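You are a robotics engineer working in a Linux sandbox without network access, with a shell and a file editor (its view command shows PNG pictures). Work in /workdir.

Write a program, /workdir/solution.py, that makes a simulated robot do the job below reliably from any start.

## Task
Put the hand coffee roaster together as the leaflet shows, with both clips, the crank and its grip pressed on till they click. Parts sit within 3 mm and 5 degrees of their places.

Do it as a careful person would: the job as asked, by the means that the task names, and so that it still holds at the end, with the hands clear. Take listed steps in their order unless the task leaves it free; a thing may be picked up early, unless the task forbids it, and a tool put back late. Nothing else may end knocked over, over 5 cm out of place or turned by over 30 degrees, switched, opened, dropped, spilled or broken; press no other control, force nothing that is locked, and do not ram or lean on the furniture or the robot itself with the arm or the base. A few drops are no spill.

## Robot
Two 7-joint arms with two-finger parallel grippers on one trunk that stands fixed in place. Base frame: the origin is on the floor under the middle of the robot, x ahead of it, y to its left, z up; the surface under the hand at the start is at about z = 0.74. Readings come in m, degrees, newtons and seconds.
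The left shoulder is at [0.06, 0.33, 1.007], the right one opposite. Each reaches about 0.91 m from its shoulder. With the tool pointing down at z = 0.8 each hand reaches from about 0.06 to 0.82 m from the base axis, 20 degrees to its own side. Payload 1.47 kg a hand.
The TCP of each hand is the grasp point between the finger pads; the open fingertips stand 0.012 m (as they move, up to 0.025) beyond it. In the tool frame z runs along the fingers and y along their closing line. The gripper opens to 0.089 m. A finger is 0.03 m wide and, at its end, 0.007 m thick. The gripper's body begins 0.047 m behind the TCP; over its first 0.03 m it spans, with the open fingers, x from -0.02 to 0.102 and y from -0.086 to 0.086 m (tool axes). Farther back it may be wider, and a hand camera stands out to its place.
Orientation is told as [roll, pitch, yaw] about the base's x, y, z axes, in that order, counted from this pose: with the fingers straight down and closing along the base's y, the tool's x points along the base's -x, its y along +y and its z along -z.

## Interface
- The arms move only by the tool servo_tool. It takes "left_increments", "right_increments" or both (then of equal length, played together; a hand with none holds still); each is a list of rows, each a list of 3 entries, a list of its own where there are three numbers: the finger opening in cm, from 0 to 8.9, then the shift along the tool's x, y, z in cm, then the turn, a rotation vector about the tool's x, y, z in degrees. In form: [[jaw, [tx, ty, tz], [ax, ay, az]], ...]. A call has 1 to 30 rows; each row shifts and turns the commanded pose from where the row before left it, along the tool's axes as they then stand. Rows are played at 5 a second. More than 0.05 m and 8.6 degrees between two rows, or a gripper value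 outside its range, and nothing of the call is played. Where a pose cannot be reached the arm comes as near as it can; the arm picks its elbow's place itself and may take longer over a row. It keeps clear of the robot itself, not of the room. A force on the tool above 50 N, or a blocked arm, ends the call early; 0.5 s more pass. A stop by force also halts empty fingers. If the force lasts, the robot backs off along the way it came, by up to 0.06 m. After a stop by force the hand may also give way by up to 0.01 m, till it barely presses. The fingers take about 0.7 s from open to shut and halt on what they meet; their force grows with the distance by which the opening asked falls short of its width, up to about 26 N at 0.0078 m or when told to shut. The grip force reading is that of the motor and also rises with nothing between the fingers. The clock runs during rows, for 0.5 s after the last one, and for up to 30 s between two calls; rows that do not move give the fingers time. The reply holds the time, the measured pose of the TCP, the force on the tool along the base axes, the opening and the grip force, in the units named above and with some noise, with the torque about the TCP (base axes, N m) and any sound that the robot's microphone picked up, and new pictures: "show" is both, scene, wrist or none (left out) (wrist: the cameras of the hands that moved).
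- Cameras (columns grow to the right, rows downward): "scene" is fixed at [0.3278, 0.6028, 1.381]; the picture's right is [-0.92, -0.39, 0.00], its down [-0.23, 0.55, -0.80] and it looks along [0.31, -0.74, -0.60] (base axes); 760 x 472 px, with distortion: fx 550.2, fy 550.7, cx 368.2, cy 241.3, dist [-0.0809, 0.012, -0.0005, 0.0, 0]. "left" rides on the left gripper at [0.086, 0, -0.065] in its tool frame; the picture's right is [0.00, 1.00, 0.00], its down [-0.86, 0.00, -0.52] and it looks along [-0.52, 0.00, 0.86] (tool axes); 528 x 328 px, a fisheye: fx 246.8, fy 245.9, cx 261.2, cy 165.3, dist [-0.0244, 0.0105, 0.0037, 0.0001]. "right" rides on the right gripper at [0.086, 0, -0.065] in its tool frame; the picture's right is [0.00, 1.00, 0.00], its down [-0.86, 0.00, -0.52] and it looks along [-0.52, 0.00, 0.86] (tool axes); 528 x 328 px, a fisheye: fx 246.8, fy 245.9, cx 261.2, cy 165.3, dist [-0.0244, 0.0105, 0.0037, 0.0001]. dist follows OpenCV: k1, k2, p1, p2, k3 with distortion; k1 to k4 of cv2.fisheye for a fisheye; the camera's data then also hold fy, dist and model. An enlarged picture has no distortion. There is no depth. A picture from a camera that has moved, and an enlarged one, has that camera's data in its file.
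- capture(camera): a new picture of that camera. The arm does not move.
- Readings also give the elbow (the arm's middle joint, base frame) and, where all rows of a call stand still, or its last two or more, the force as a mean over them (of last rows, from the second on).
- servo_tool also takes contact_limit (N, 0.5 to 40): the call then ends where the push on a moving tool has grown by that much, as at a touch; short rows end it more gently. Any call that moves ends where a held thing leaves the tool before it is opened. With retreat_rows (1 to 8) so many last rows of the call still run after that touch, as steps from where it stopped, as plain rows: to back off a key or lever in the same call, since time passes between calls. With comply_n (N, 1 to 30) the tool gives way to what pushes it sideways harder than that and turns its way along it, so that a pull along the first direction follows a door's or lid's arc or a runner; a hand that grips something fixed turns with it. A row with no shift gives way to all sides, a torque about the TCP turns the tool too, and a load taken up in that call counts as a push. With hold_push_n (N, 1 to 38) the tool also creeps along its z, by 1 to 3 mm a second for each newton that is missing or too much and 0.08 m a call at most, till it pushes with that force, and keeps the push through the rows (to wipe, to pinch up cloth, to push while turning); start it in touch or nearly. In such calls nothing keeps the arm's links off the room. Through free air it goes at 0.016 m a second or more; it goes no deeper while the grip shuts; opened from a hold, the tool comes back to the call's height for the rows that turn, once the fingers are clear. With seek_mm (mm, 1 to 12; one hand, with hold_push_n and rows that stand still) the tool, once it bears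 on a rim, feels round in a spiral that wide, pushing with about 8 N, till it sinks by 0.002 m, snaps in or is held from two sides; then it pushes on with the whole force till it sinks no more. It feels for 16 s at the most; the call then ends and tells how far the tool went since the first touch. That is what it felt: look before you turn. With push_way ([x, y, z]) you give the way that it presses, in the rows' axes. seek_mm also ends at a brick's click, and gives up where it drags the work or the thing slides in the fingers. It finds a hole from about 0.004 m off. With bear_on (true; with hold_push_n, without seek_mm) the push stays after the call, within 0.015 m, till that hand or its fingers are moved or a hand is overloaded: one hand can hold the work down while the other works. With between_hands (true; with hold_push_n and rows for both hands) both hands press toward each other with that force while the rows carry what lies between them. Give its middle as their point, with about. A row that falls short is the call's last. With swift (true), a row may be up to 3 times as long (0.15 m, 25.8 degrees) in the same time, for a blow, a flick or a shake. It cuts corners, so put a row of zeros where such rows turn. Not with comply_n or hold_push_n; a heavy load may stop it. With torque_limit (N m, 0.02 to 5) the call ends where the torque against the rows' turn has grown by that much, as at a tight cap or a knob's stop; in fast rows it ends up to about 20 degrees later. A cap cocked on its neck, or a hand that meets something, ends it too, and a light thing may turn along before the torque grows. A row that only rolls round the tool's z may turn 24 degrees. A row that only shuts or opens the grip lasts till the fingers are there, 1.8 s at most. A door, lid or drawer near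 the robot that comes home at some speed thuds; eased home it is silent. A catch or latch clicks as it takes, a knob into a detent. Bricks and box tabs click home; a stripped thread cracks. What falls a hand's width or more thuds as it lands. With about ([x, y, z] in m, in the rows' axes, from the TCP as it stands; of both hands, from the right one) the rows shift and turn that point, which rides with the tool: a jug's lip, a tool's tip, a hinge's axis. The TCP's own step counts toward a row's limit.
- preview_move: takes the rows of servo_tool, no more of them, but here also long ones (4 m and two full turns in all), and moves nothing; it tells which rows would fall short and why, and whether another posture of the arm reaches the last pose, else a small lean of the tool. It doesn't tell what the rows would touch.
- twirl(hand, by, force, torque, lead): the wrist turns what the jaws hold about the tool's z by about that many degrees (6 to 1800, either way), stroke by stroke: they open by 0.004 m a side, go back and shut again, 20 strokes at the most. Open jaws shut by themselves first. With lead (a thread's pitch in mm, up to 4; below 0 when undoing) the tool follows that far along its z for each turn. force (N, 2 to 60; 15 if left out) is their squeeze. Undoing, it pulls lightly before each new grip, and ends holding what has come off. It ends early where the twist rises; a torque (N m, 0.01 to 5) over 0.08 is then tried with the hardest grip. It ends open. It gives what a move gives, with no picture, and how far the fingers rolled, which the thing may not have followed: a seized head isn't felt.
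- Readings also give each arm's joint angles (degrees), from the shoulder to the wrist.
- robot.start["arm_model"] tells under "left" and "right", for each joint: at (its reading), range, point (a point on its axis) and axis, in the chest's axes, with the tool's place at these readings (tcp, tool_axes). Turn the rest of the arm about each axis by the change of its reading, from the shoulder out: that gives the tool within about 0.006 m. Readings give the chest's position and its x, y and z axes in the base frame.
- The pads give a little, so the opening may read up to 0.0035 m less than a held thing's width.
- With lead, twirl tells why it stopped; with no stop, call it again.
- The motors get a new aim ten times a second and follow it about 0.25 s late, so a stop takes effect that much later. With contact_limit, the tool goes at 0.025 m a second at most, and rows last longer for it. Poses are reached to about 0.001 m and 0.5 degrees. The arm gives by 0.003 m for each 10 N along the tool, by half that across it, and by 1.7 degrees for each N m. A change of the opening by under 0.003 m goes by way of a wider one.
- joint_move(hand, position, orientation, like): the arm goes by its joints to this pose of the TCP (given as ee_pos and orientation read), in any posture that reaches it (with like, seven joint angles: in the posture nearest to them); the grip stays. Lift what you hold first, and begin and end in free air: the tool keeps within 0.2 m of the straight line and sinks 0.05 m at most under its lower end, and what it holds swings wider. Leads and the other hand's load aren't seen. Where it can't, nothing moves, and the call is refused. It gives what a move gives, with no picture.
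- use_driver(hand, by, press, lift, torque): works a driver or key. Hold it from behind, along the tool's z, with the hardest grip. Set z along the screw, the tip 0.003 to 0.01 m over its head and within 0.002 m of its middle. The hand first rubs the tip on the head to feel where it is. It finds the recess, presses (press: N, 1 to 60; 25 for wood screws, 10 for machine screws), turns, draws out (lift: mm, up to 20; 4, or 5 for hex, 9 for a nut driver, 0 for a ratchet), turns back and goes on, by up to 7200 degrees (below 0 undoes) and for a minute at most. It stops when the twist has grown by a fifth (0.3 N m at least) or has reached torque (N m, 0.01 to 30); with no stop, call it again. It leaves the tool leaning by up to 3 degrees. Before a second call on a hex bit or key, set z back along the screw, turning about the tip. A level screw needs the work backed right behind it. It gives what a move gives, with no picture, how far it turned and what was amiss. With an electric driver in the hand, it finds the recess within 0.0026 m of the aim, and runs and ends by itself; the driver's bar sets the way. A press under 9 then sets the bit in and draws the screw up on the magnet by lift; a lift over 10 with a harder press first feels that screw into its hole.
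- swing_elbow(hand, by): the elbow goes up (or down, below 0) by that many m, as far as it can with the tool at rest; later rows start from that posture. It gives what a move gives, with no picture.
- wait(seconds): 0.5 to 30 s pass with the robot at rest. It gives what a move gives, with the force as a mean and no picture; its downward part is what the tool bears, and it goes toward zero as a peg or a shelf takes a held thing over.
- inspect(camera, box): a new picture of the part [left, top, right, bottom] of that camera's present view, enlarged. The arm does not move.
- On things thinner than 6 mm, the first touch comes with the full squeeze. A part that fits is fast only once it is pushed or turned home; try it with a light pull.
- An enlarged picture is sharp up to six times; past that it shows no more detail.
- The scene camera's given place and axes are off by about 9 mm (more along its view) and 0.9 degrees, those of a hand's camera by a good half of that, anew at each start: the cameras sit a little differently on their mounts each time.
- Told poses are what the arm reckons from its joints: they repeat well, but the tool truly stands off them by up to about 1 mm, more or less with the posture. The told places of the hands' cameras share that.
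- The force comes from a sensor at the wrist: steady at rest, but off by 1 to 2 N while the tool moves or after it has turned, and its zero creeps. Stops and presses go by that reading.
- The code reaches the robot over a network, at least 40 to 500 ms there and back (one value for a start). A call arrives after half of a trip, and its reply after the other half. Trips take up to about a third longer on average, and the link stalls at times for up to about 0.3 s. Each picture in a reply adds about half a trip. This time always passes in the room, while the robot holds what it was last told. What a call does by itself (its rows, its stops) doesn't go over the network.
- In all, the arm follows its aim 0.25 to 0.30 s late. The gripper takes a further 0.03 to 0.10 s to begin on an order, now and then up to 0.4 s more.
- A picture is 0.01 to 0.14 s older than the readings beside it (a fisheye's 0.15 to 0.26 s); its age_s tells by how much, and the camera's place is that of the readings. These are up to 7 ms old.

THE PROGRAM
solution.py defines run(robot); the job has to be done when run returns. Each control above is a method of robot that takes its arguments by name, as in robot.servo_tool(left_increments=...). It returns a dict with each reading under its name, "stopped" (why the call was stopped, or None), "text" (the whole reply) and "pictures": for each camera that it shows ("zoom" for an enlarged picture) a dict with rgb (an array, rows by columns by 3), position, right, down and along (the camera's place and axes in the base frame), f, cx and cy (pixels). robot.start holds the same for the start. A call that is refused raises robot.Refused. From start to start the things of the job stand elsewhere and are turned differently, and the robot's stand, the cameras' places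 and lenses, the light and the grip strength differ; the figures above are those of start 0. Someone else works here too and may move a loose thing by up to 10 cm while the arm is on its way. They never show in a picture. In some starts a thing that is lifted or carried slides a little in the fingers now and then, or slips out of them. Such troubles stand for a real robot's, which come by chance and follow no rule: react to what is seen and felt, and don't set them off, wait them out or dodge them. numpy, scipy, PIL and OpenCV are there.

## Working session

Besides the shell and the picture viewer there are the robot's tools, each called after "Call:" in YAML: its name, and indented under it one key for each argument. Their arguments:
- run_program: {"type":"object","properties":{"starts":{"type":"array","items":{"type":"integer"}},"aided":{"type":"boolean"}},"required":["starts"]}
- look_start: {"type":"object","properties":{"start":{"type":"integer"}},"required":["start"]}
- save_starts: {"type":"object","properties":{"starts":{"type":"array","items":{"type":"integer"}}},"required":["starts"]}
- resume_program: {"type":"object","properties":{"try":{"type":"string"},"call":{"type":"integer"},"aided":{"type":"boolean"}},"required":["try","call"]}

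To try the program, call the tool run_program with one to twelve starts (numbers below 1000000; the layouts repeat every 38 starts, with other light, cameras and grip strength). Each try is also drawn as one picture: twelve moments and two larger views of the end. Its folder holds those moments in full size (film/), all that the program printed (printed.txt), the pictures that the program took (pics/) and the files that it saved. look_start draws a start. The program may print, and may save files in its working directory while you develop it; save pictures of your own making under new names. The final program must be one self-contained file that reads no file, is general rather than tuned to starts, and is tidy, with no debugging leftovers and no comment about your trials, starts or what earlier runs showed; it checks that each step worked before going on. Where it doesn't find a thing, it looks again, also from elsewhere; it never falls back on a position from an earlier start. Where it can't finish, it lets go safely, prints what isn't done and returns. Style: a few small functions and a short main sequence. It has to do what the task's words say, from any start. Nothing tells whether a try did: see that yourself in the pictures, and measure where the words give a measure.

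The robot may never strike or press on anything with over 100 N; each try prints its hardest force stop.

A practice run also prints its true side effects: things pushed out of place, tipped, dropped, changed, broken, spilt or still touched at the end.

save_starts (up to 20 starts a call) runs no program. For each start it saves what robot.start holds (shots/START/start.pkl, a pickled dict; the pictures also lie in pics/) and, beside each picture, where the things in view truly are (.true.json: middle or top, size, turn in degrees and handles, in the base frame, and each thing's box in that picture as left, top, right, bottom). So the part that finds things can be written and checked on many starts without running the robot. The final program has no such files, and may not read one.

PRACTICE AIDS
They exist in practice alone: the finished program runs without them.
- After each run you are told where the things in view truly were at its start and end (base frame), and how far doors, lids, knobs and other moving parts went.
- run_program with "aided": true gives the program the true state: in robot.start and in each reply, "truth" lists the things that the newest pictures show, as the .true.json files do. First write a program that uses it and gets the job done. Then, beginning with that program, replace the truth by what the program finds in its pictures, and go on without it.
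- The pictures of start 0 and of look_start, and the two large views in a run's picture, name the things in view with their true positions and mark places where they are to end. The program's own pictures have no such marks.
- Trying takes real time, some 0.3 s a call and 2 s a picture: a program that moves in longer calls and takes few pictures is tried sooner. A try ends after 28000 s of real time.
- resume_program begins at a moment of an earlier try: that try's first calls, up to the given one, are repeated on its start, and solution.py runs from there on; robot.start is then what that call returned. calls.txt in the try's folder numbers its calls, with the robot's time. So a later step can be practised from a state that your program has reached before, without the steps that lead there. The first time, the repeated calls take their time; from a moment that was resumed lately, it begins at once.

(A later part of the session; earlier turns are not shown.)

Call:
run_program:
  starts: [61,66,32,33,34,35,36,37,69,67,59,44]
  aided: false

```text
start 61: the program ran to its end; ended at 1902 s after 878 calls; force stops 0; side effects: none; picture: runs/021_start61/film.png
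truly, at the start (base frame, m): iron roaster base middle [0.477, -0.111, 0.754], turned -65.0 degrees; chaff pan middle [0.632, -0.105, 0.751], turned 144.0 degrees; brass burner cup middle [0.419, 0.173, 0.754], turned 178.0 degrees; felt wick pad middle [0.605, 0.004, 0.748], turned -104.0 degrees; black flame ring middle [0.505, 0.176, 0.747], turned 114.0 degrees; snuffer lid middle [0.356, -0.071, 0.751], turned -166.0 degrees; copper wind shield middle [0.633, 0.109, 0.772], turned -95.0 degrees; red drum stand middle [0.708, 0.102, 0.802], turned -95.0 degrees; brass bearing block middle [0.54, -0.235, 0.748], turned 99.0 degrees; copper wind shield middle [0.671, 0.105, 0.772], turned -95.0 degrees; red drum stand middle [0.746, 0.098, 0.802], turned -95.0 degrees; brass bearing block middle [0.494, -0.278, 0.748], turned -159.0 degrees; pierced steel drum middle [0.711, -0.318, 0.773], turned 167.0 degrees; black keeper clip middle [0.671, -0.006, 0.749], turned 84.0 degrees; black keeper clip middle [0.627, -0.204, 0.749], turned 84.0 degrees; roaster crank middle [0.45, -0.356, 0.753], turned 23.0 degrees
truly, at the end (base frame, m): iron roaster base middle [0.481, 0.01, 0.754], turned -100.0 degrees; chaff pan middle [0.48, 0.01, 0.761], turned -100.0 degrees; brass burner cup middle [0.481, 0.01, 0.768], turned 78.0 degrees; felt wick pad middle [0.481, 0.009, 0.766], turned -116.0 degrees; black flame ring middle [0.481, 0.01, 0.783], turned 89.0 degrees; snuffer lid middle [0.481, 0.01, 0.794], turned -147.0 degrees; copper wind shield middle [0.516, 0.003, 0.776], turned -100.0 degrees; red drum stand middle [0.491, 0.07, 0.806], turned 170.0 degrees; brass bearing block middle [0.469, -0.051, 0.846], turned 170.0 degrees; copper wind shield middle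 [0.445, 0.016, 0.776], turned -100.0 degrees; red drum stand middle [0.469, -0.052, 0.806], turned 170.0 degrees; brass bearing block middle [0.491, 0.071, 0.846], turned 170.0 degrees; pierced steel drum middle [0.478, 0.002, 0.847], turned 170.0 degrees; black keeper clip middle [0.469, -0.052, 0.863], turned 170.0 degrees; black keeper clip middle [0.491, 0.071, 0.863], turned 170.0 degrees; roaster crank middle [0.463, -0.079, 0.829], turned -8.0 degrees
Trying again, as the clip does not click.
Trying again, as the clip does not click.
Trying again, as the clip is not where it was.

start 66: the program ran to its end; ended at 1385 s after 672 calls; force stops 0; side effects: none; picture: runs/021_start66/film.png
truly, at the start (base frame, m): iron roaster base middle [0.521, 0.028, 0.754], turned -91.0 degrees; chaff pan middle [0.761, -0.019, 0.751], turned 5.0 degrees; brass burner cup middle [0.616, 0.095, 0.754], turned -104.0 degrees; felt wick pad middle [0.343, 0.068, 0.748], turned -144.0 degrees; black flame ring middle [0.659, -0.001, 0.747], turned 134.0 degrees; snuffer lid middle [0.588, 0.27, 0.751], turned -66.0 degrees; copper wind shield middle [0.678, 0.229, 0.772], turned -99.0 degrees; red drum stand middle [0.753, 0.217, 0.802], turned -99.0 degrees; brass bearing block middle [0.69, 0.087, 0.748], turned 109.0 degrees; copper wind shield middle [0.716, 0.223, 0.772], turned -99.0 degrees; red drum stand middle [0.791, 0.212, 0.802], turned -99.0 degrees; brass bearing block middle [0.373, -0.227, 0.748], turned 101.0 degrees; pierced steel drum middle [0.757, -0.168, 0.773], turned 161.0 degrees; black keeper clip middle [0.401, 0.123, 0.749], turned 4.0 degrees; black keeper clip middle [0.331, -0.129, 0.749], turned -29.0 degrees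; roaster crank middle [0.491, -0.156, 0.753], turned 5.0 degrees
truly, at the end (base frame, m): iron roaster base middle [0.521, 0.028, 0.754], turned -91.0 degrees; chaff pan middle [0.52, 0.028, 0.761], turned -91.0 degrees; brass burner cup middle [0.519, 0.028, 0.768], turned -91.0 degrees; felt wick pad middle [0.518, 0.027, 0.766], turned -161.0 degrees; black flame ring middle [0.519, 0.027, 0.783], turned 148.0 degrees; snuffer lid middle [0.518, 0.028, 0.794], turned -97.0 degrees; copper wind shield middle [0.556, 0.026, 0.776], turned -91.0 degrees; red drum stand middle [0.522, 0.089, 0.806], turned 179.0 degrees; brass bearing block middle [0.519, -0.034, 0.846], turned -1.0 degrees; copper wind shield middle [0.485, 0.029, 0.776], turned -91.0 degrees; red drum stand middle [0.519, -0.035, 0.806], turned 179.0 degrees; brass bearing block middle [0.522, 0.09, 0.846], turned -1.0 degrees; pierced steel drum middle [0.52, 0.019, 0.847], turned 179.0 degrees; black keeper clip middle [0.519, -0.035, 0.863], turned -2.0 degrees; black keeper clip middle [0.522, 0.09, 0.863], turned -1.0 degrees; roaster crank middle [0.517, -0.064, 0.829], turned 178.0 degrees
Trying again, as the chaff pan stops 14 mm short of its seat.

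start 32: the program ran to its end; ended at 1478 s after 651 calls; force stops 0; side effects: none; picture: runs/021_start32/film.png
truly, at the start (base frame, m): iron roaster base middle [0.559, 0.049, 0.754], turned -90.0 degrees; chaff pan middle [0.708, 0.071, 0.751], turned 150.0 degrees; brass burner cup middle [0.542, 0.244, 0.754], turned -141.0 degrees; felt wick pad middle [0.443, -0.003, 0.748], turned -82.0 degrees; black flame ring middle [0.473, -0.105, 0.747], turned -4.0 degrees; snuffer lid middle [0.468, 0.206, 0.751], turned 71.0 degrees; copper wind shield middle [0.638, 0.19, 0.772], turned -90.0 degrees; red drum stand middle [0.714, 0.19, 0.802], turned -90.0 degrees; brass bearing block middle [0.52, 0.183, 0.748], turned -178.0 degrees; copper wind shield middle [0.676, 0.19, 0.772], turned -90.0 degrees; red drum stand middle [0.752, 0.19, 0.802], turned -90.0 degrees; brass bearing block middle [0.65, -0.016, 0.748], turned 151.0 degrees; pierced steel drum middle [0.693, -0.138, 0.773], turned 175.0 degrees; black keeper clip middle [0.538, -0.077, 0.749], turned -12.0 degrees; black keeper clip middle [0.385, -0.013, 0.749], turned 109.0 degrees; roaster crank middle [0.471, -0.248, 0.753], turned -60.0 degrees
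truly, at the end (base frame, m): iron roaster base middle [0.559, 0.049, 0.754], turned -90.0 degrees; chaff pan middle [0.56, 0.049, 0.761], turned 91.0 degrees; brass burner cup middle [0.56, 0.048, 0.768], turned -66.0 degrees; felt wick pad middle [0.559, 0.048, 0.766], turned -66.0 degrees; black flame ring middle [0.56, 0.049, 0.783], turned 45.0 degrees; snuffer lid middle [0.559, 0.049, 0.794], turned 54.0 degrees; copper wind shield middle [0.595, 0.049, 0.776], turned -90.0 degrees; red drum stand middle [0.559, 0.111, 0.806], turned -180.0 degrees; brass bearing block middle [0.559, 0.112, 0.846], turned -179.0 degrees; copper wind shield middle [0.524, 0.049, 0.776], turned -89.0 degrees; red drum stand middle [0.56, -0.013, 0.806], turned -180.0 degrees; brass bearing block middle [0.56, -0.013, 0.846], turned -179.0 degrees; pierced steel drum middle [0.56, 0.039, 0.847], turned -179.0 degrees; black keeper clip middle [0.56, -0.013, 0.863], turned 1.0 degrees; black keeper clip middle [0.559, 0.111, 0.863], turned -180.0 degrees; roaster crank middle [0.56, -0.043, 0.829], turned -180.0 degrees
Trying again, as the flame ring is not where it was.
Trying again, as the crank has slipped out of the fingers.

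start 33: the program ran to its end; ended at 1544 s after 684 calls; force stops 0; side effects: none; picture: runs/021_start33/film.png
truly, at the start (base frame, m): iron roaster base middle [0.547, -0.006, 0.754], turned -86.0 degrees; chaff pan middle [0.673, -0.002, 0.751], turned 124.0 degrees; brass burner cup middle [0.473, 0.195, 0.754], turned 129.0 degrees; felt wick pad middle [0.522, 0.12, 0.748], turned -143.0 degrees; black flame ring middle [0.574, 0.206, 0.747], turned -150.0 degrees; snuffer lid middle [0.826, 0.251, 0.751], turned -145.0 degrees; copper wind shield middle [0.638, 0.14, 0.772], turned -90.0 degrees; red drum stand middle [0.714, 0.14, 0.802], turned -90.0 degrees; brass bearing block middle [0.737, -0.164, 0.748], turned 145.0 degrees; copper wind shield middle [0.676, 0.14, 0.772], turned -90.0 degrees; red drum stand middle [0.752, 0.14, 0.802], turned -90.0 degrees; brass bearing block middle [0.387, -0.233, 0.748], turned 27.0 degrees; pierced steel drum middle [0.734, -0.277, 0.773], turned 178.0 degrees; black keeper clip middle [0.423, 0.049, 0.749], turned -30.0 degrees; black keeper clip middle [0.349, -0.089, 0.749], turned 89.0 degrees; roaster crank middle [0.533, -0.19, 0.753], turned 80.0 degrees
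truly, at the end (base frame, m): iron roaster base middle [0.547, -0.006, 0.754], turned -86.0 degrees; chaff pan middle [0.547, -0.006, 0.761], turned 95.0 degrees; brass burner cup middle [0.547, -0.006, 0.768], turned 59.0 degrees; felt wick pad middle [0.548, -0.006, 0.766], turned -160.0 degrees; black flame ring middle [0.547, -0.007, 0.783], turned 154.0 degrees; snuffer lid middle [0.547, -0.007, 0.794], turned -125.0 degrees; copper wind shield middle [0.582, -0.003, 0.776], turned -86.0 degrees; red drum stand middle [0.542, 0.056, 0.806], turned -176.0 degrees; brass bearing block middle [0.551, -0.068, 0.846], turned -176.0 degrees; copper wind shield middle [0.512, -0.009, 0.776], turned -85.0 degrees; red drum stand middle [0.551, -0.068, 0.806], turned -176.0 degrees; brass bearing block middle [0.542, 0.056, 0.846], turned 4.0 degrees; pierced steel drum middle [0.546, -0.014, 0.847], turned 4.0 degrees; black keeper clip middle [0.551, -0.068, 0.863], turned 4.0 degrees; black keeper clip middle [0.542, 0.056, 0.863], turned -174.0 degrees; roaster crank middle [0.553, -0.096, 0.829], turned 6.0 degrees
Trying again, as the fingers hold 0 mm instead of 33 mm.
Trying again, as the bearing block has slipped out of the fingers.
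Trying again, as the drum has slipped out of the fingers.

start 34: the program ran to its end; ended at 2754 s after 1199 calls; force stops 0; side effects: none; picture: runs/021_start34/film.png
truly, at the start (base frame, m): iron roaster base middle [0.601, -0.048, 0.754], turned -104.0 degrees; chaff pan middle [0.474, -0.02, 0.751], turned 108.0 degrees; brass burner cup middle [0.344, 0.053, 0.754], turned 135.0 degrees; felt wick pad middle [0.457, 0.213, 0.748], turned 81.0 degrees; black flame ring middle [0.444, 0.099, 0.747], turned 73.0 degrees; snuffer lid middle [0.707, -0.027, 0.751], turned 56.0 degrees; copper wind shield middle [0.628, 0.165, 0.772], turned -67.0 degrees; red drum stand middle [0.699, 0.194, 0.802], turned -67.0 degrees; brass bearing block middle [0.399, -0.31, 0.748], turned -16.0 degrees; copper wind shield middle [0.664, 0.18, 0.772], turned -67.0 degrees; red drum stand middle [0.734, 0.209, 0.802], turned -67.0 degrees; brass bearing block middle [0.564, -0.269, 0.748], turned 57.0 degrees; pierced steel drum middle [0.737, -0.157, 0.773], turned 178.0 degrees; black keeper clip middle [0.326, -0.18, 0.749], turned 180.0 degrees; black keeper clip middle [0.507, -0.185, 0.749], turned -122.0 degrees; roaster crank middle [0.423, -0.169, 0.753], turned 59.0 degrees
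truly, at the end (base frame, m): iron roaster base middle [0.601, -0.048, 0.754], turned -104.0 degrees; chaff pan middle [0.601, -0.048, 0.761], turned 76.0 degrees; brass burner cup middle [0.601, -0.047, 0.768], turned 158.0 degrees; felt wick pad middle [0.599, -0.047, 0.766], turned 66.0 degrees; black flame ring middle [0.601, -0.047, 0.783], turned 59.0 degrees; snuffer lid middle [0.6, -0.047, 0.794], turned 57.0 degrees; copper wind shield middle [0.636, -0.057, 0.776], turned -104.0 degrees; red drum stand middle [0.616, 0.011, 0.806], turned -14.0 degrees; brass bearing block middle [0.616, 0.012, 0.846], turned -14.0 degrees; copper wind shield middle [0.567, -0.039, 0.776], turned -104.0 degrees; red drum stand middle [0.586, -0.109, 0.806], turned 166.0 degrees; brass bearing block middle [0.586, -0.108, 0.846], turned -14.0 degrees; pierced steel drum middle [0.6, -0.057, 0.847], turned 166.0 degrees; black keeper clip middle [0.616, 0.011, 0.863], turned 165.0 degrees; black keeper clip middle [0.586, -0.109, 0.863], turned -14.0 degrees; roaster crank middle [0.58, -0.137, 0.829], turned 114.0 degrees
Trying again, as the burner cup is not where it was.
Trying again, as the clip is not seen in its seat.
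Trying again, as the clip stops 10 mm short of its seat.
Trying again, as the clip stops 10 mm short of its seat.
Trying again, as the clip stops 11 mm short of its seat.
Trying again, as the clip stops 11 mm short of its seat.
Trying again, as the clip stops 11 mm short of its seat.
Trying again, as the clip stops 9 mm short of its seat.

start 35: the program ran to its end; ended at 1495 s after 700 calls; force stops 0; side effects: none; picture: runs/021_start35/film.png
truly, at the start (base frame, m): iron roaster base middle [0.554, -0.063, 0.754], turned -94.0 degrees; chaff pan middle [0.712, -0.008, 0.751], turned 171.0 degrees; brass burner cup middle [0.519, 0.211, 0.754], turned 173.0 degrees; felt wick pad middle [0.571, 0.079, 0.748], turned -121.0 degrees; black flame ring middle [0.382, 0.218, 0.747], turned 51.0 degrees; snuffer lid middle [0.443, 0.091, 0.751], turned 85.0 degrees; copper wind shield middle [0.632, 0.174, 0.772], turned -99.0 degrees; red drum stand middle [0.707, 0.162, 0.802], turned -99.0 degrees; brass bearing block middle [0.461, 0.029, 0.748], turned -62.0 degrees; copper wind shield middle [0.669, 0.168, 0.772], turned -99.0 degrees; red drum stand middle [0.744, 0.156, 0.802], turned -99.0 degrees; brass bearing block middle [0.581, -0.241, 0.748], turned -54.0 degrees; pierced steel drum middle [0.723, -0.279, 0.773], turned 175.0 degrees; black keeper clip middle [0.64, -0.23, 0.749], turned -65.0 degrees; black keeper clip middle [0.456, -0.194, 0.749], turned -8.0 degrees; roaster crank middle [0.651, -0.152, 0.753], turned 147.0 degrees
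truly, at the end (base frame, m): iron roaster base middle [0.554, -0.063, 0.754], turned -94.0 degrees; chaff pan middle [0.554, -0.064, 0.761], turned -94.0 degrees; brass burner cup middle [0.555, -0.064, 0.768], turned 79.0 degrees; felt wick pad middle [0.555, -0.063, 0.766], turned -141.0 degrees; black flame ring middle [0.554, -0.064, 0.783], turned 32.0 degrees; snuffer lid middle [0.554, -0.064, 0.794], turned 66.0 degrees; copper wind shield middle [0.589, -0.066, 0.776], turned -93.0 degrees; red drum stand middle [0.558, -0.002, 0.806], turned 176.0 degrees; brass bearing block middle [0.558, -0.001, 0.846], turned 177.0 degrees; copper wind shield middle [0.519, -0.062, 0.776], turned -93.0 degrees; red drum stand middle [0.55, -0.126, 0.806], turned 176.0 degrees; brass bearing block middle [0.551, -0.125, 0.846], turned -3.0 degrees; pierced steel drum middle [0.554, -0.073, 0.847], turned 177.0 degrees; black keeper clip middle [0.55, -0.126, 0.863], turned -3.0 degrees; black keeper clip middle [0.558, -0.002, 0.863], turned 177.0 degrees; roaster crank middle [0.549, -0.156, 0.829], turned -1.0 degrees
Trying again, as the stand stops 16 mm short of its seat.

start 36: the program ran to its end; ended at 1416 s after 641 calls; force stops 0; side effects: none; picture: runs/021_start36/film.png
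truly, at the start (base frame, m): iron roaster base middle [0.605, -0.05, 0.754], turned -90.0 degrees; chaff pan middle [0.738, -0.011, 0.751], turned -128.0 degrees; brass burner cup middle [0.579, 0.086, 0.754], turned 26.0 degrees; felt wick pad middle [0.464, 0.135, 0.748], turned -178.0 degrees; black flame ring middle [0.42, -0.074, 0.747], turned 158.0 degrees; snuffer lid middle [0.518, -0.082, 0.751], turned 178.0 degrees; copper wind shield middle [0.656, 0.173, 0.772], turned -84.0 degrees; red drum stand middle [0.732, 0.18, 0.802], turned -84.0 degrees; brass bearing block middle [0.469, -0.294, 0.748], turned -109.0 degrees; copper wind shield middle [0.694, 0.176, 0.772], turned -84.0 degrees; red drum stand middle [0.77, 0.184, 0.802], turned -84.0 degrees; brass bearing block middle [0.526, -0.168, 0.748], turned 19.0 degrees; pierced steel drum middle [0.786, -0.224, 0.773], turned 180.0 degrees; black keeper clip middle [0.616, -0.211, 0.749], turned -65.0 degrees; black keeper clip middle [0.677, -0.175, 0.749], turned 49.0 degrees; roaster crank middle [0.535, -0.25, 0.753], turned -20.0 degrees
truly, at the end (base frame, m): iron roaster base middle [0.605, -0.05, 0.754], turned -90.0 degrees; chaff pan middle [0.605, -0.049, 0.761], turned -90.0 degrees; brass burner cup middle [0.605, -0.05, 0.768], turned -79.0 degrees; felt wick pad middle [0.605, -0.049, 0.766], turned 168.0 degrees; black flame ring middle [0.606, -0.049, 0.783], turned 144.0 degrees; snuffer lid middle [0.606, -0.049, 0.794], turned 179.0 degrees; copper wind shield middle [0.641, -0.051, 0.776], turned -90.0 degrees; red drum stand middle [0.605, 0.014, 0.806], turned -180.0 degrees; brass bearing block middle [0.606, 0.017, 0.846], turned 0.0 degrees; copper wind shield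 middle [0.569, -0.05, 0.776], turned -90.0 degrees; red drum stand middle [0.606, -0.112, 0.806], turned -180.0 degrees; brass bearing block middle [0.606, -0.112, 0.846], turned 0.0 degrees; pierced steel drum middle [0.606, -0.059, 0.847], turned 180.0 degrees; black keeper clip middle [0.605, 0.017, 0.863], turned 180.0 degrees; black keeper clip middle [0.606, -0.112, 0.863], turned 0.0 degrees; roaster crank middle [0.606, -0.142, 0.829], turned 124.0 degrees
Trying again, as the wind shield does not sit well.

start 37: the program ran to its end; ended at 1371 s after 624 calls; force stops 0; side effects: none; picture: runs/021_start37/film.png
truly, at the start (base frame, m): iron roaster base middle [0.584, -0.065, 0.754], turned -102.0 degrees; chaff pan middle [0.634, -0.279, 0.751], turned -180.0 degrees; brass burner cup middle [0.477, 0.132, 0.754], turned -108.0 degrees; felt wick pad middle [0.43, -0.097, 0.748], turned 179.0 degrees; black flame ring middle [0.457, 0.048, 0.747], turned -79.0 degrees; snuffer lid middle [0.458, 0.24, 0.751], turned -150.0 degrees; copper wind shield middle [0.576, 0.151, 0.772], turned -88.0 degrees; red drum stand middle [0.652, 0.154, 0.802], turned -88.0 degrees; brass bearing block middle [0.372, -0.133, 0.748], turned -66.0 degrees; copper wind shield middle [0.614, 0.153, 0.772], turned -88.0 degrees; red drum stand middle [0.69, 0.156, 0.802], turned -88.0 degrees; brass bearing block middle [0.332, -0.264, 0.748], turned 83.0 degrees; pierced steel drum middle [0.736, -0.224, 0.773], turned 180.0 degrees; black keeper clip middle [0.443, -0.03, 0.749], turned -56.0 degrees; black keeper clip middle [0.641, -0.199, 0.749], turned -146.0 degrees; roaster crank middle [0.488, -0.216, 0.753], turned 15.0 degrees
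truly, at the end (base frame, m): iron roaster base middle [0.584, -0.065, 0.754], turned -102.0 degrees; chaff pan middle [0.585, -0.065, 0.761], turned -102.0 degrees; brass burner cup middle [0.585, -0.065, 0.768], turned 135.0 degrees; felt wick pad middle [0.584, -0.066, 0.766], turned 167.0 degrees; black flame ring middle [0.585, -0.066, 0.783], turned -81.0 degrees; snuffer lid middle [0.584, -0.067, 0.794], turned -177.0 degrees; copper wind shield middle [0.619, -0.073, 0.776], turned -102.0 degrees; red drum stand middle [0.597, -0.005, 0.806], turned 168.0 degrees; brass bearing block middle [0.572, -0.126, 0.846], turned 168.0 degrees; copper wind shield middle [0.549, -0.059, 0.776], turned -101.0 degrees; red drum stand middle [0.572, -0.126, 0.806], turned -12.0 degrees; brass bearing block middle [0.597, -0.004, 0.846], turned 168.0 degrees; pierced steel drum middle [0.582, -0.075, 0.847], turned 168.0 degrees; black keeper clip middle [0.597, -0.005, 0.863], turned 168.0 degrees; black keeper clip middle [0.572, -0.126, 0.863], turned 168.0 degrees; roaster crank middle [0.565, -0.156, 0.829], turned -8.0 degrees
Trying again, as the flame ring has slipped out of the fingers.

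start 69: the program ran to its end; ended at 1706 s after 794 calls; force stops 0; side effects: none; picture: runs/021_start69/film.png
truly, at the start (base frame, m): iron roaster base middle [0.572, 0.027, 0.754], turned 38.0 degrees; chaff pan middle [0.723, 0.004, 0.751], turned -87.0 degrees; brass burner cup middle [0.489, -0.143, 0.754], turned 22.0 degrees; felt wick pad middle [0.484, 0.156, 0.748], turned -62.0 degrees; black flame ring middle [0.663, -0.126, 0.747], turned -107.0 degrees; snuffer lid middle [0.761, 0.096, 0.751], turned -166.0 degrees; copper wind shield middle [0.634, 0.251, 0.772], turned -109.0 degrees; red drum stand middle [0.706, 0.227, 0.802], turned -109.0 degrees; brass bearing block middle [0.786, 0.045, 0.748], turned 79.0 degrees; copper wind shield middle [0.67, 0.239, 0.772], turned -109.0 degrees; red drum stand middle [0.742, 0.215, 0.802], turned -109.0 degrees; brass bearing block middle [0.596, -0.129, 0.748], turned -162.0 degrees; pierced steel drum middle [0.752, -0.161, 0.773], turned -176.0 degrees; black keeper clip middle [0.599, -0.249, 0.749], turned 3.0 degrees; black keeper clip middle [0.676, -0.261, 0.749], turned 27.0 degrees; roaster crank middle [0.456, -0.217, 0.753], turned 42.0 degrees
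truly, at the end (base frame, m): iron roaster base middle [0.481, 0.01, 0.754], turned -100.0 degrees; chaff pan middle [0.481, 0.01, 0.761], turned -100.0 degrees; brass burner cup middle [0.481, 0.01, 0.768], turned 44.0 degrees; felt wick pad middle [0.481, 0.011, 0.766], turned -68.0 degrees; black flame ring middle [0.481, 0.01, 0.783], turned -86.0 degrees; snuffer lid middle [0.481, 0.011, 0.794], turned 169.0 degrees; copper wind shield middle [0.516, 0.003, 0.776], turned -100.0 degrees; red drum stand middle [0.492, 0.071, 0.806], turned 170.0 degrees; brass bearing block middle [0.47, -0.051, 0.846], turned -10.0 degrees; copper wind shield middle [0.446, 0.016, 0.776], turned -100.0 degrees; red drum stand middle [0.47, -0.051, 0.806], turned -10.0 degrees; brass bearing block middle [0.493, 0.071, 0.846], turned 170.0 degrees; pierced steel drum middle [0.48, 0.002, 0.847], turned 170.0 degrees; black keeper clip middle [0.492, 0.071, 0.863], turned -11.0 degrees; black keeper clip middle [0.47, -0.051, 0.863], turned 170.0 degrees; roaster crank middle [0.465, -0.079, 0.829], turned -7.0 degrees
Trying again, as the stand stops 16 mm short of its seat.

start 67: the program ran to its end; ended at 1381 s after 584 calls; force stops 0; side effects: none; picture: runs/021_start67/film.png
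truly, at the start (base frame, m): iron roaster base middle [0.598, 0.029, 0.754], turned -85.0 degrees; chaff pan middle [0.769, -0.056, 0.751], turned -70.0 degrees; brass burner cup middle [0.454, -0.058, 0.754], turned -158.0 degrees; felt wick pad middle [0.48, 0.197, 0.748], turned -116.0 degrees; black flame ring middle [0.531, 0.322, 0.747], turned 102.0 degrees; snuffer lid middle [0.599, 0.261, 0.751], turned 29.0 degrees; copper wind shield middle [0.676, 0.257, 0.772], turned -104.0 degrees; red drum stand middle [0.749, 0.238, 0.802], turned -104.0 degrees; brass bearing block middle [0.5, 0.103, 0.748], turned -87.0 degrees; copper wind shield middle [0.712, 0.248, 0.772], turned -104.0 degrees; red drum stand middle [0.786, 0.229, 0.802], turned -104.0 degrees; brass bearing block middle [0.51, 0.032, 0.748], turned 144.0 degrees; pierced steel drum middle [0.764, -0.22, 0.773], turned -159.0 degrees; black keeper clip middle [0.445, -0.195, 0.749], turned 173.0 degrees; black keeper clip middle [0.506, -0.134, 0.749], turned -153.0 degrees; roaster crank middle [0.616, -0.223, 0.753], turned -145.0 degrees
truly, at the end (base frame, m): iron roaster base middle [0.598, 0.029, 0.754], turned -85.0 degrees; chaff pan middle [0.598, 0.029, 0.761], turned -85.0 degrees; brass burner cup middle [0.599, 0.03, 0.768], turned -107.0 degrees; felt wick pad middle [0.598, 0.03, 0.766], turned -125.0 degrees; black flame ring middle [0.599, 0.03, 0.783], turned 78.0 degrees; snuffer lid middle [0.599, 0.029, 0.794], turned 4.0 degrees; copper wind shield middle [0.633, 0.032, 0.776], turned -85.0 degrees; red drum stand middle [0.592, 0.09, 0.806], turned -175.0 degrees; brass bearing block middle [0.592, 0.091, 0.846], turned 5.0 degrees; copper wind shield middle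 [0.563, 0.026, 0.776], turned -85.0 degrees; red drum stand middle [0.603, -0.033, 0.806], turned -175.0 degrees; brass bearing block middle [0.603, -0.032, 0.846], turned -175.0 degrees; pierced steel drum middle [0.598, 0.02, 0.847], turned -175.0 degrees; black keeper clip middle [0.592, 0.09, 0.863], turned -175.0 degrees; black keeper clip middle [0.603, -0.033, 0.863], turned -175.0 degrees; roaster crank middle [0.606, -0.062, 0.829], turned -177.0 degrees

start 59: the program ran to its end; ended at 1302 s after 568 calls; force stops 0; side effects: none; picture: runs/021_start59/film.png
truly, at the start (base frame, m): iron roaster base middle [0.377, 0.082, 0.754], turned 150.0 degrees; chaff pan middle [0.575, -0.004, 0.751], turned 145.0 degrees; brass burner cup middle [0.474, 0.243, 0.754], turned 152.0 degrees; felt wick pad middle [0.429, -0.154, 0.748], turned 118.0 degrees; black flame ring middle [0.568, 0.108, 0.747], turned 150.0 degrees; snuffer lid middle [0.562, 0.217, 0.751], turned -24.0 degrees; copper wind shield middle [0.636, 0.161, 0.772], turned -96.0 degrees; red drum stand middle [0.712, 0.154, 0.802], turned -96.0 degrees; brass bearing block middle [0.519, -0.095, 0.748], turned -51.0 degrees; copper wind shield middle [0.674, 0.157, 0.772], turned -96.0 degrees; red drum stand middle [0.749, 0.15, 0.802], turned -96.0 degrees; brass bearing block middle [0.595, -0.139, 0.748], turned 8.0 degrees; pierced steel drum middle [0.652, -0.267, 0.773], turned -178.0 degrees; black keeper clip middle [0.725, -0.092, 0.749], turned 70.0 degrees; black keeper clip middle [0.568, -0.262, 0.749], turned 159.0 degrees; roaster crank middle [0.662, -0.123, 0.753], turned -74.0 degrees
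truly, at the end (base frame, m): iron roaster base middle [0.42, 0.02, 0.754], turned -100.0 degrees; chaff pan middle [0.42, 0.02, 0.761], turned 80.0 degrees; brass burner cup middle [0.419, 0.02, 0.768], turned -128.0 degrees; felt wick pad middle [0.419, 0.02, 0.766], turned 122.0 degrees; black flame ring middle [0.419, 0.02, 0.783], turned 140.0 degrees; snuffer lid middle [0.42, 0.02, 0.794], turned -50.0 degrees; copper wind shield middle [0.455, 0.014, 0.776], turned -100.0 degrees; red drum stand middle [0.43, 0.081, 0.806], turned -10.0 degrees; brass bearing block middle [0.43, 0.081, 0.846], turned -10.0 degrees; copper wind shield middle [0.385, 0.025, 0.776], turned -100.0 degrees; red drum stand middle [0.409, -0.041, 0.806], turned 170.0 degrees; brass bearing block middle [0.409, -0.041, 0.846], turned -10.0 degrees; pierced steel drum middle [0.418, 0.011, 0.847], turned 170.0 degrees; black keeper clip middle [0.409, -0.041, 0.863], turned 170.0 degrees; black keeper clip middle [0.43, 0.081, 0.863], turned -10.0 degrees; roaster crank middle [0.403, -0.071, 0.829], turned 157.0 degrees

start 44: the program ran to its end; ended at 1524 s after 629 calls; force stops 0; side effects: none; picture: runs/021_start44/film.png
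truly, at the start (base frame, m): iron roaster base middle [0.538, -0.102, 0.754], turned -91.0 degrees; chaff pan middle [0.365, 0.083, 0.751], turned 129.0 degrees; brass burner cup middle [0.509, 0.085, 0.754], turned 148.0 degrees; felt wick pad middle [0.584, 0.096, 0.748], turned 9.0 degrees; black flame ring middle [0.801, 0.182, 0.747], turned -87.0 degrees; snuffer lid middle [0.662, 0.16, 0.751], turned -161.0 degrees; copper wind shield middle [0.639, 0.062, 0.772], turned -86.0 degrees; red drum stand middle [0.715, 0.067, 0.802], turned -86.0 degrees; brass bearing block middle [0.566, -0.241, 0.748], turned 129.0 degrees; copper wind shield middle [0.677, 0.065, 0.772], turned -86.0 degrees; red drum stand middle [0.753, 0.07, 0.802], turned -86.0 degrees; brass bearing block middle [0.431, -0.13, 0.748], turned 25.0 degrees; pierced steel drum middle [0.682, -0.294, 0.773], turned -141.0 degrees; black keeper clip middle [0.333, -0.105, 0.749], turned -164.0 degrees; black keeper clip middle [0.428, -0.05, 0.749], turned -100.0 degrees; roaster crank middle [0.696, -0.092, 0.753], turned -113.0 degrees
truly, at the end (base frame, m): iron roaster base middle [0.538, -0.102, 0.754], turned -91.0 degrees; chaff pan middle [0.539, -0.101, 0.761], turned 89.0 degrees; brass burner cup middle [0.538, -0.102, 0.768], turned -153.0 degrees; felt wick pad middle [0.538, -0.103, 0.766], turned -7.0 degrees; black flame ring middle [0.538, -0.102, 0.783], turned -178.0 degrees; snuffer lid middle [0.539, -0.103, 0.794], turned 168.0 degrees; copper wind shield middle [0.573, -0.104, 0.776], turned -91.0 degrees; red drum stand middle [0.539, -0.04, 0.806], turned 179.0 degrees; brass bearing block middle [0.537, -0.164, 0.846], turned 179.0 degrees; copper wind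 shield middle [0.502, -0.102, 0.776], turned -91.0 degrees; red drum stand middle [0.537, -0.164, 0.806], turned 179.0 degrees; brass bearing block middle [0.54, -0.04, 0.846], turned 179.0 degrees; pierced steel drum middle [0.538, -0.111, 0.847], turned 179.0 degrees; black keeper clip middle [0.539, -0.04, 0.863], turned 179.0 degrees; black keeper clip middle [0.537, -0.164, 0.863], turned 179.0 degrees; roaster crank middle [0.537, -0.194, 0.829], turned 1.0 degrees
Trying again, as the fingers hold 0 mm instead of 16 mm.
```

```bash
cd /workdir; ls runs/021_start36 runs/021_start36/film; ls runs/021_start36/pics | wc -l; for s in 34 36 61; do echo "== $s"; cat runs/021_start$s/printed.txt | cut -c1-400; done; ls *.py | tr '\n' ' '
```

```text
runs/021_start36:
calls.txt
film
film.png
pics
printed.txt
solution.py

runs/021_start36/film:
00_0s.png
01_42s.png
02_92s.png
03_154s.png
04_256s.png
05_361s.png
06_453s.png
07_626s.png
08_862s.png
09_1069s.png
10_1253s.png
11_1416s.png
428
== 34
Trying again, as the burner cup is not where it was.
Trying again, as the clip is not seen in its seat.
Trying again, as the clip stops 10 mm short of its seat.
Trying again, as the clip stops 10 mm short of its seat.
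Trying again, as the clip stops 11 mm short of its seat.
Trying again, as the clip stops 11 mm short of its seat.
Trying again, as the clip stops 11 mm short of its seat.
Trying again, as the clip stops 9 mm short of its seat.
== 36
Trying again, as the wind shield does not sit well.
== 61
Trying again, as the clip does not click.
Trying again, as the clip does not click.
Trying again, as the clip is not where it was.
dev.py dev2.py ds.py e1.py e2.py e3.py e4.py ed.py judge.py judge2.py lib0.py lint.py mk.py mock.py mont.py prog.py sl.py solution.py t1.py t10.py t11.py t12.py t13.py t14.py t15.py t16.py t17.py t18.py t19.py t2.py t20.py t21.py t22.py t23.py t24.py t25.py t26.py t27.py t28.py t29.py t3.py t30.py t31.py t32.py t33.py t34.py t35.py t36.py t37.py t38.py t39.py t4.py t40.py t41.py t42.py t43.py t44.py t45.py t46.py t47.py t48.py t49.py t5.py t50.py t51.py t52.py t6.py t60.py t61.py t62.py t63.py t64.py t65.py t66.py t67.py t68.py t69.py t7.py t70.py t71.py t72.py t73.py t74.py t75.py t76.py t77.py t78.py t79.py t8.py t80.py t81.py t82.py t83.py t84.py t85.py t86.py t87.py t88.py t9.py 
```

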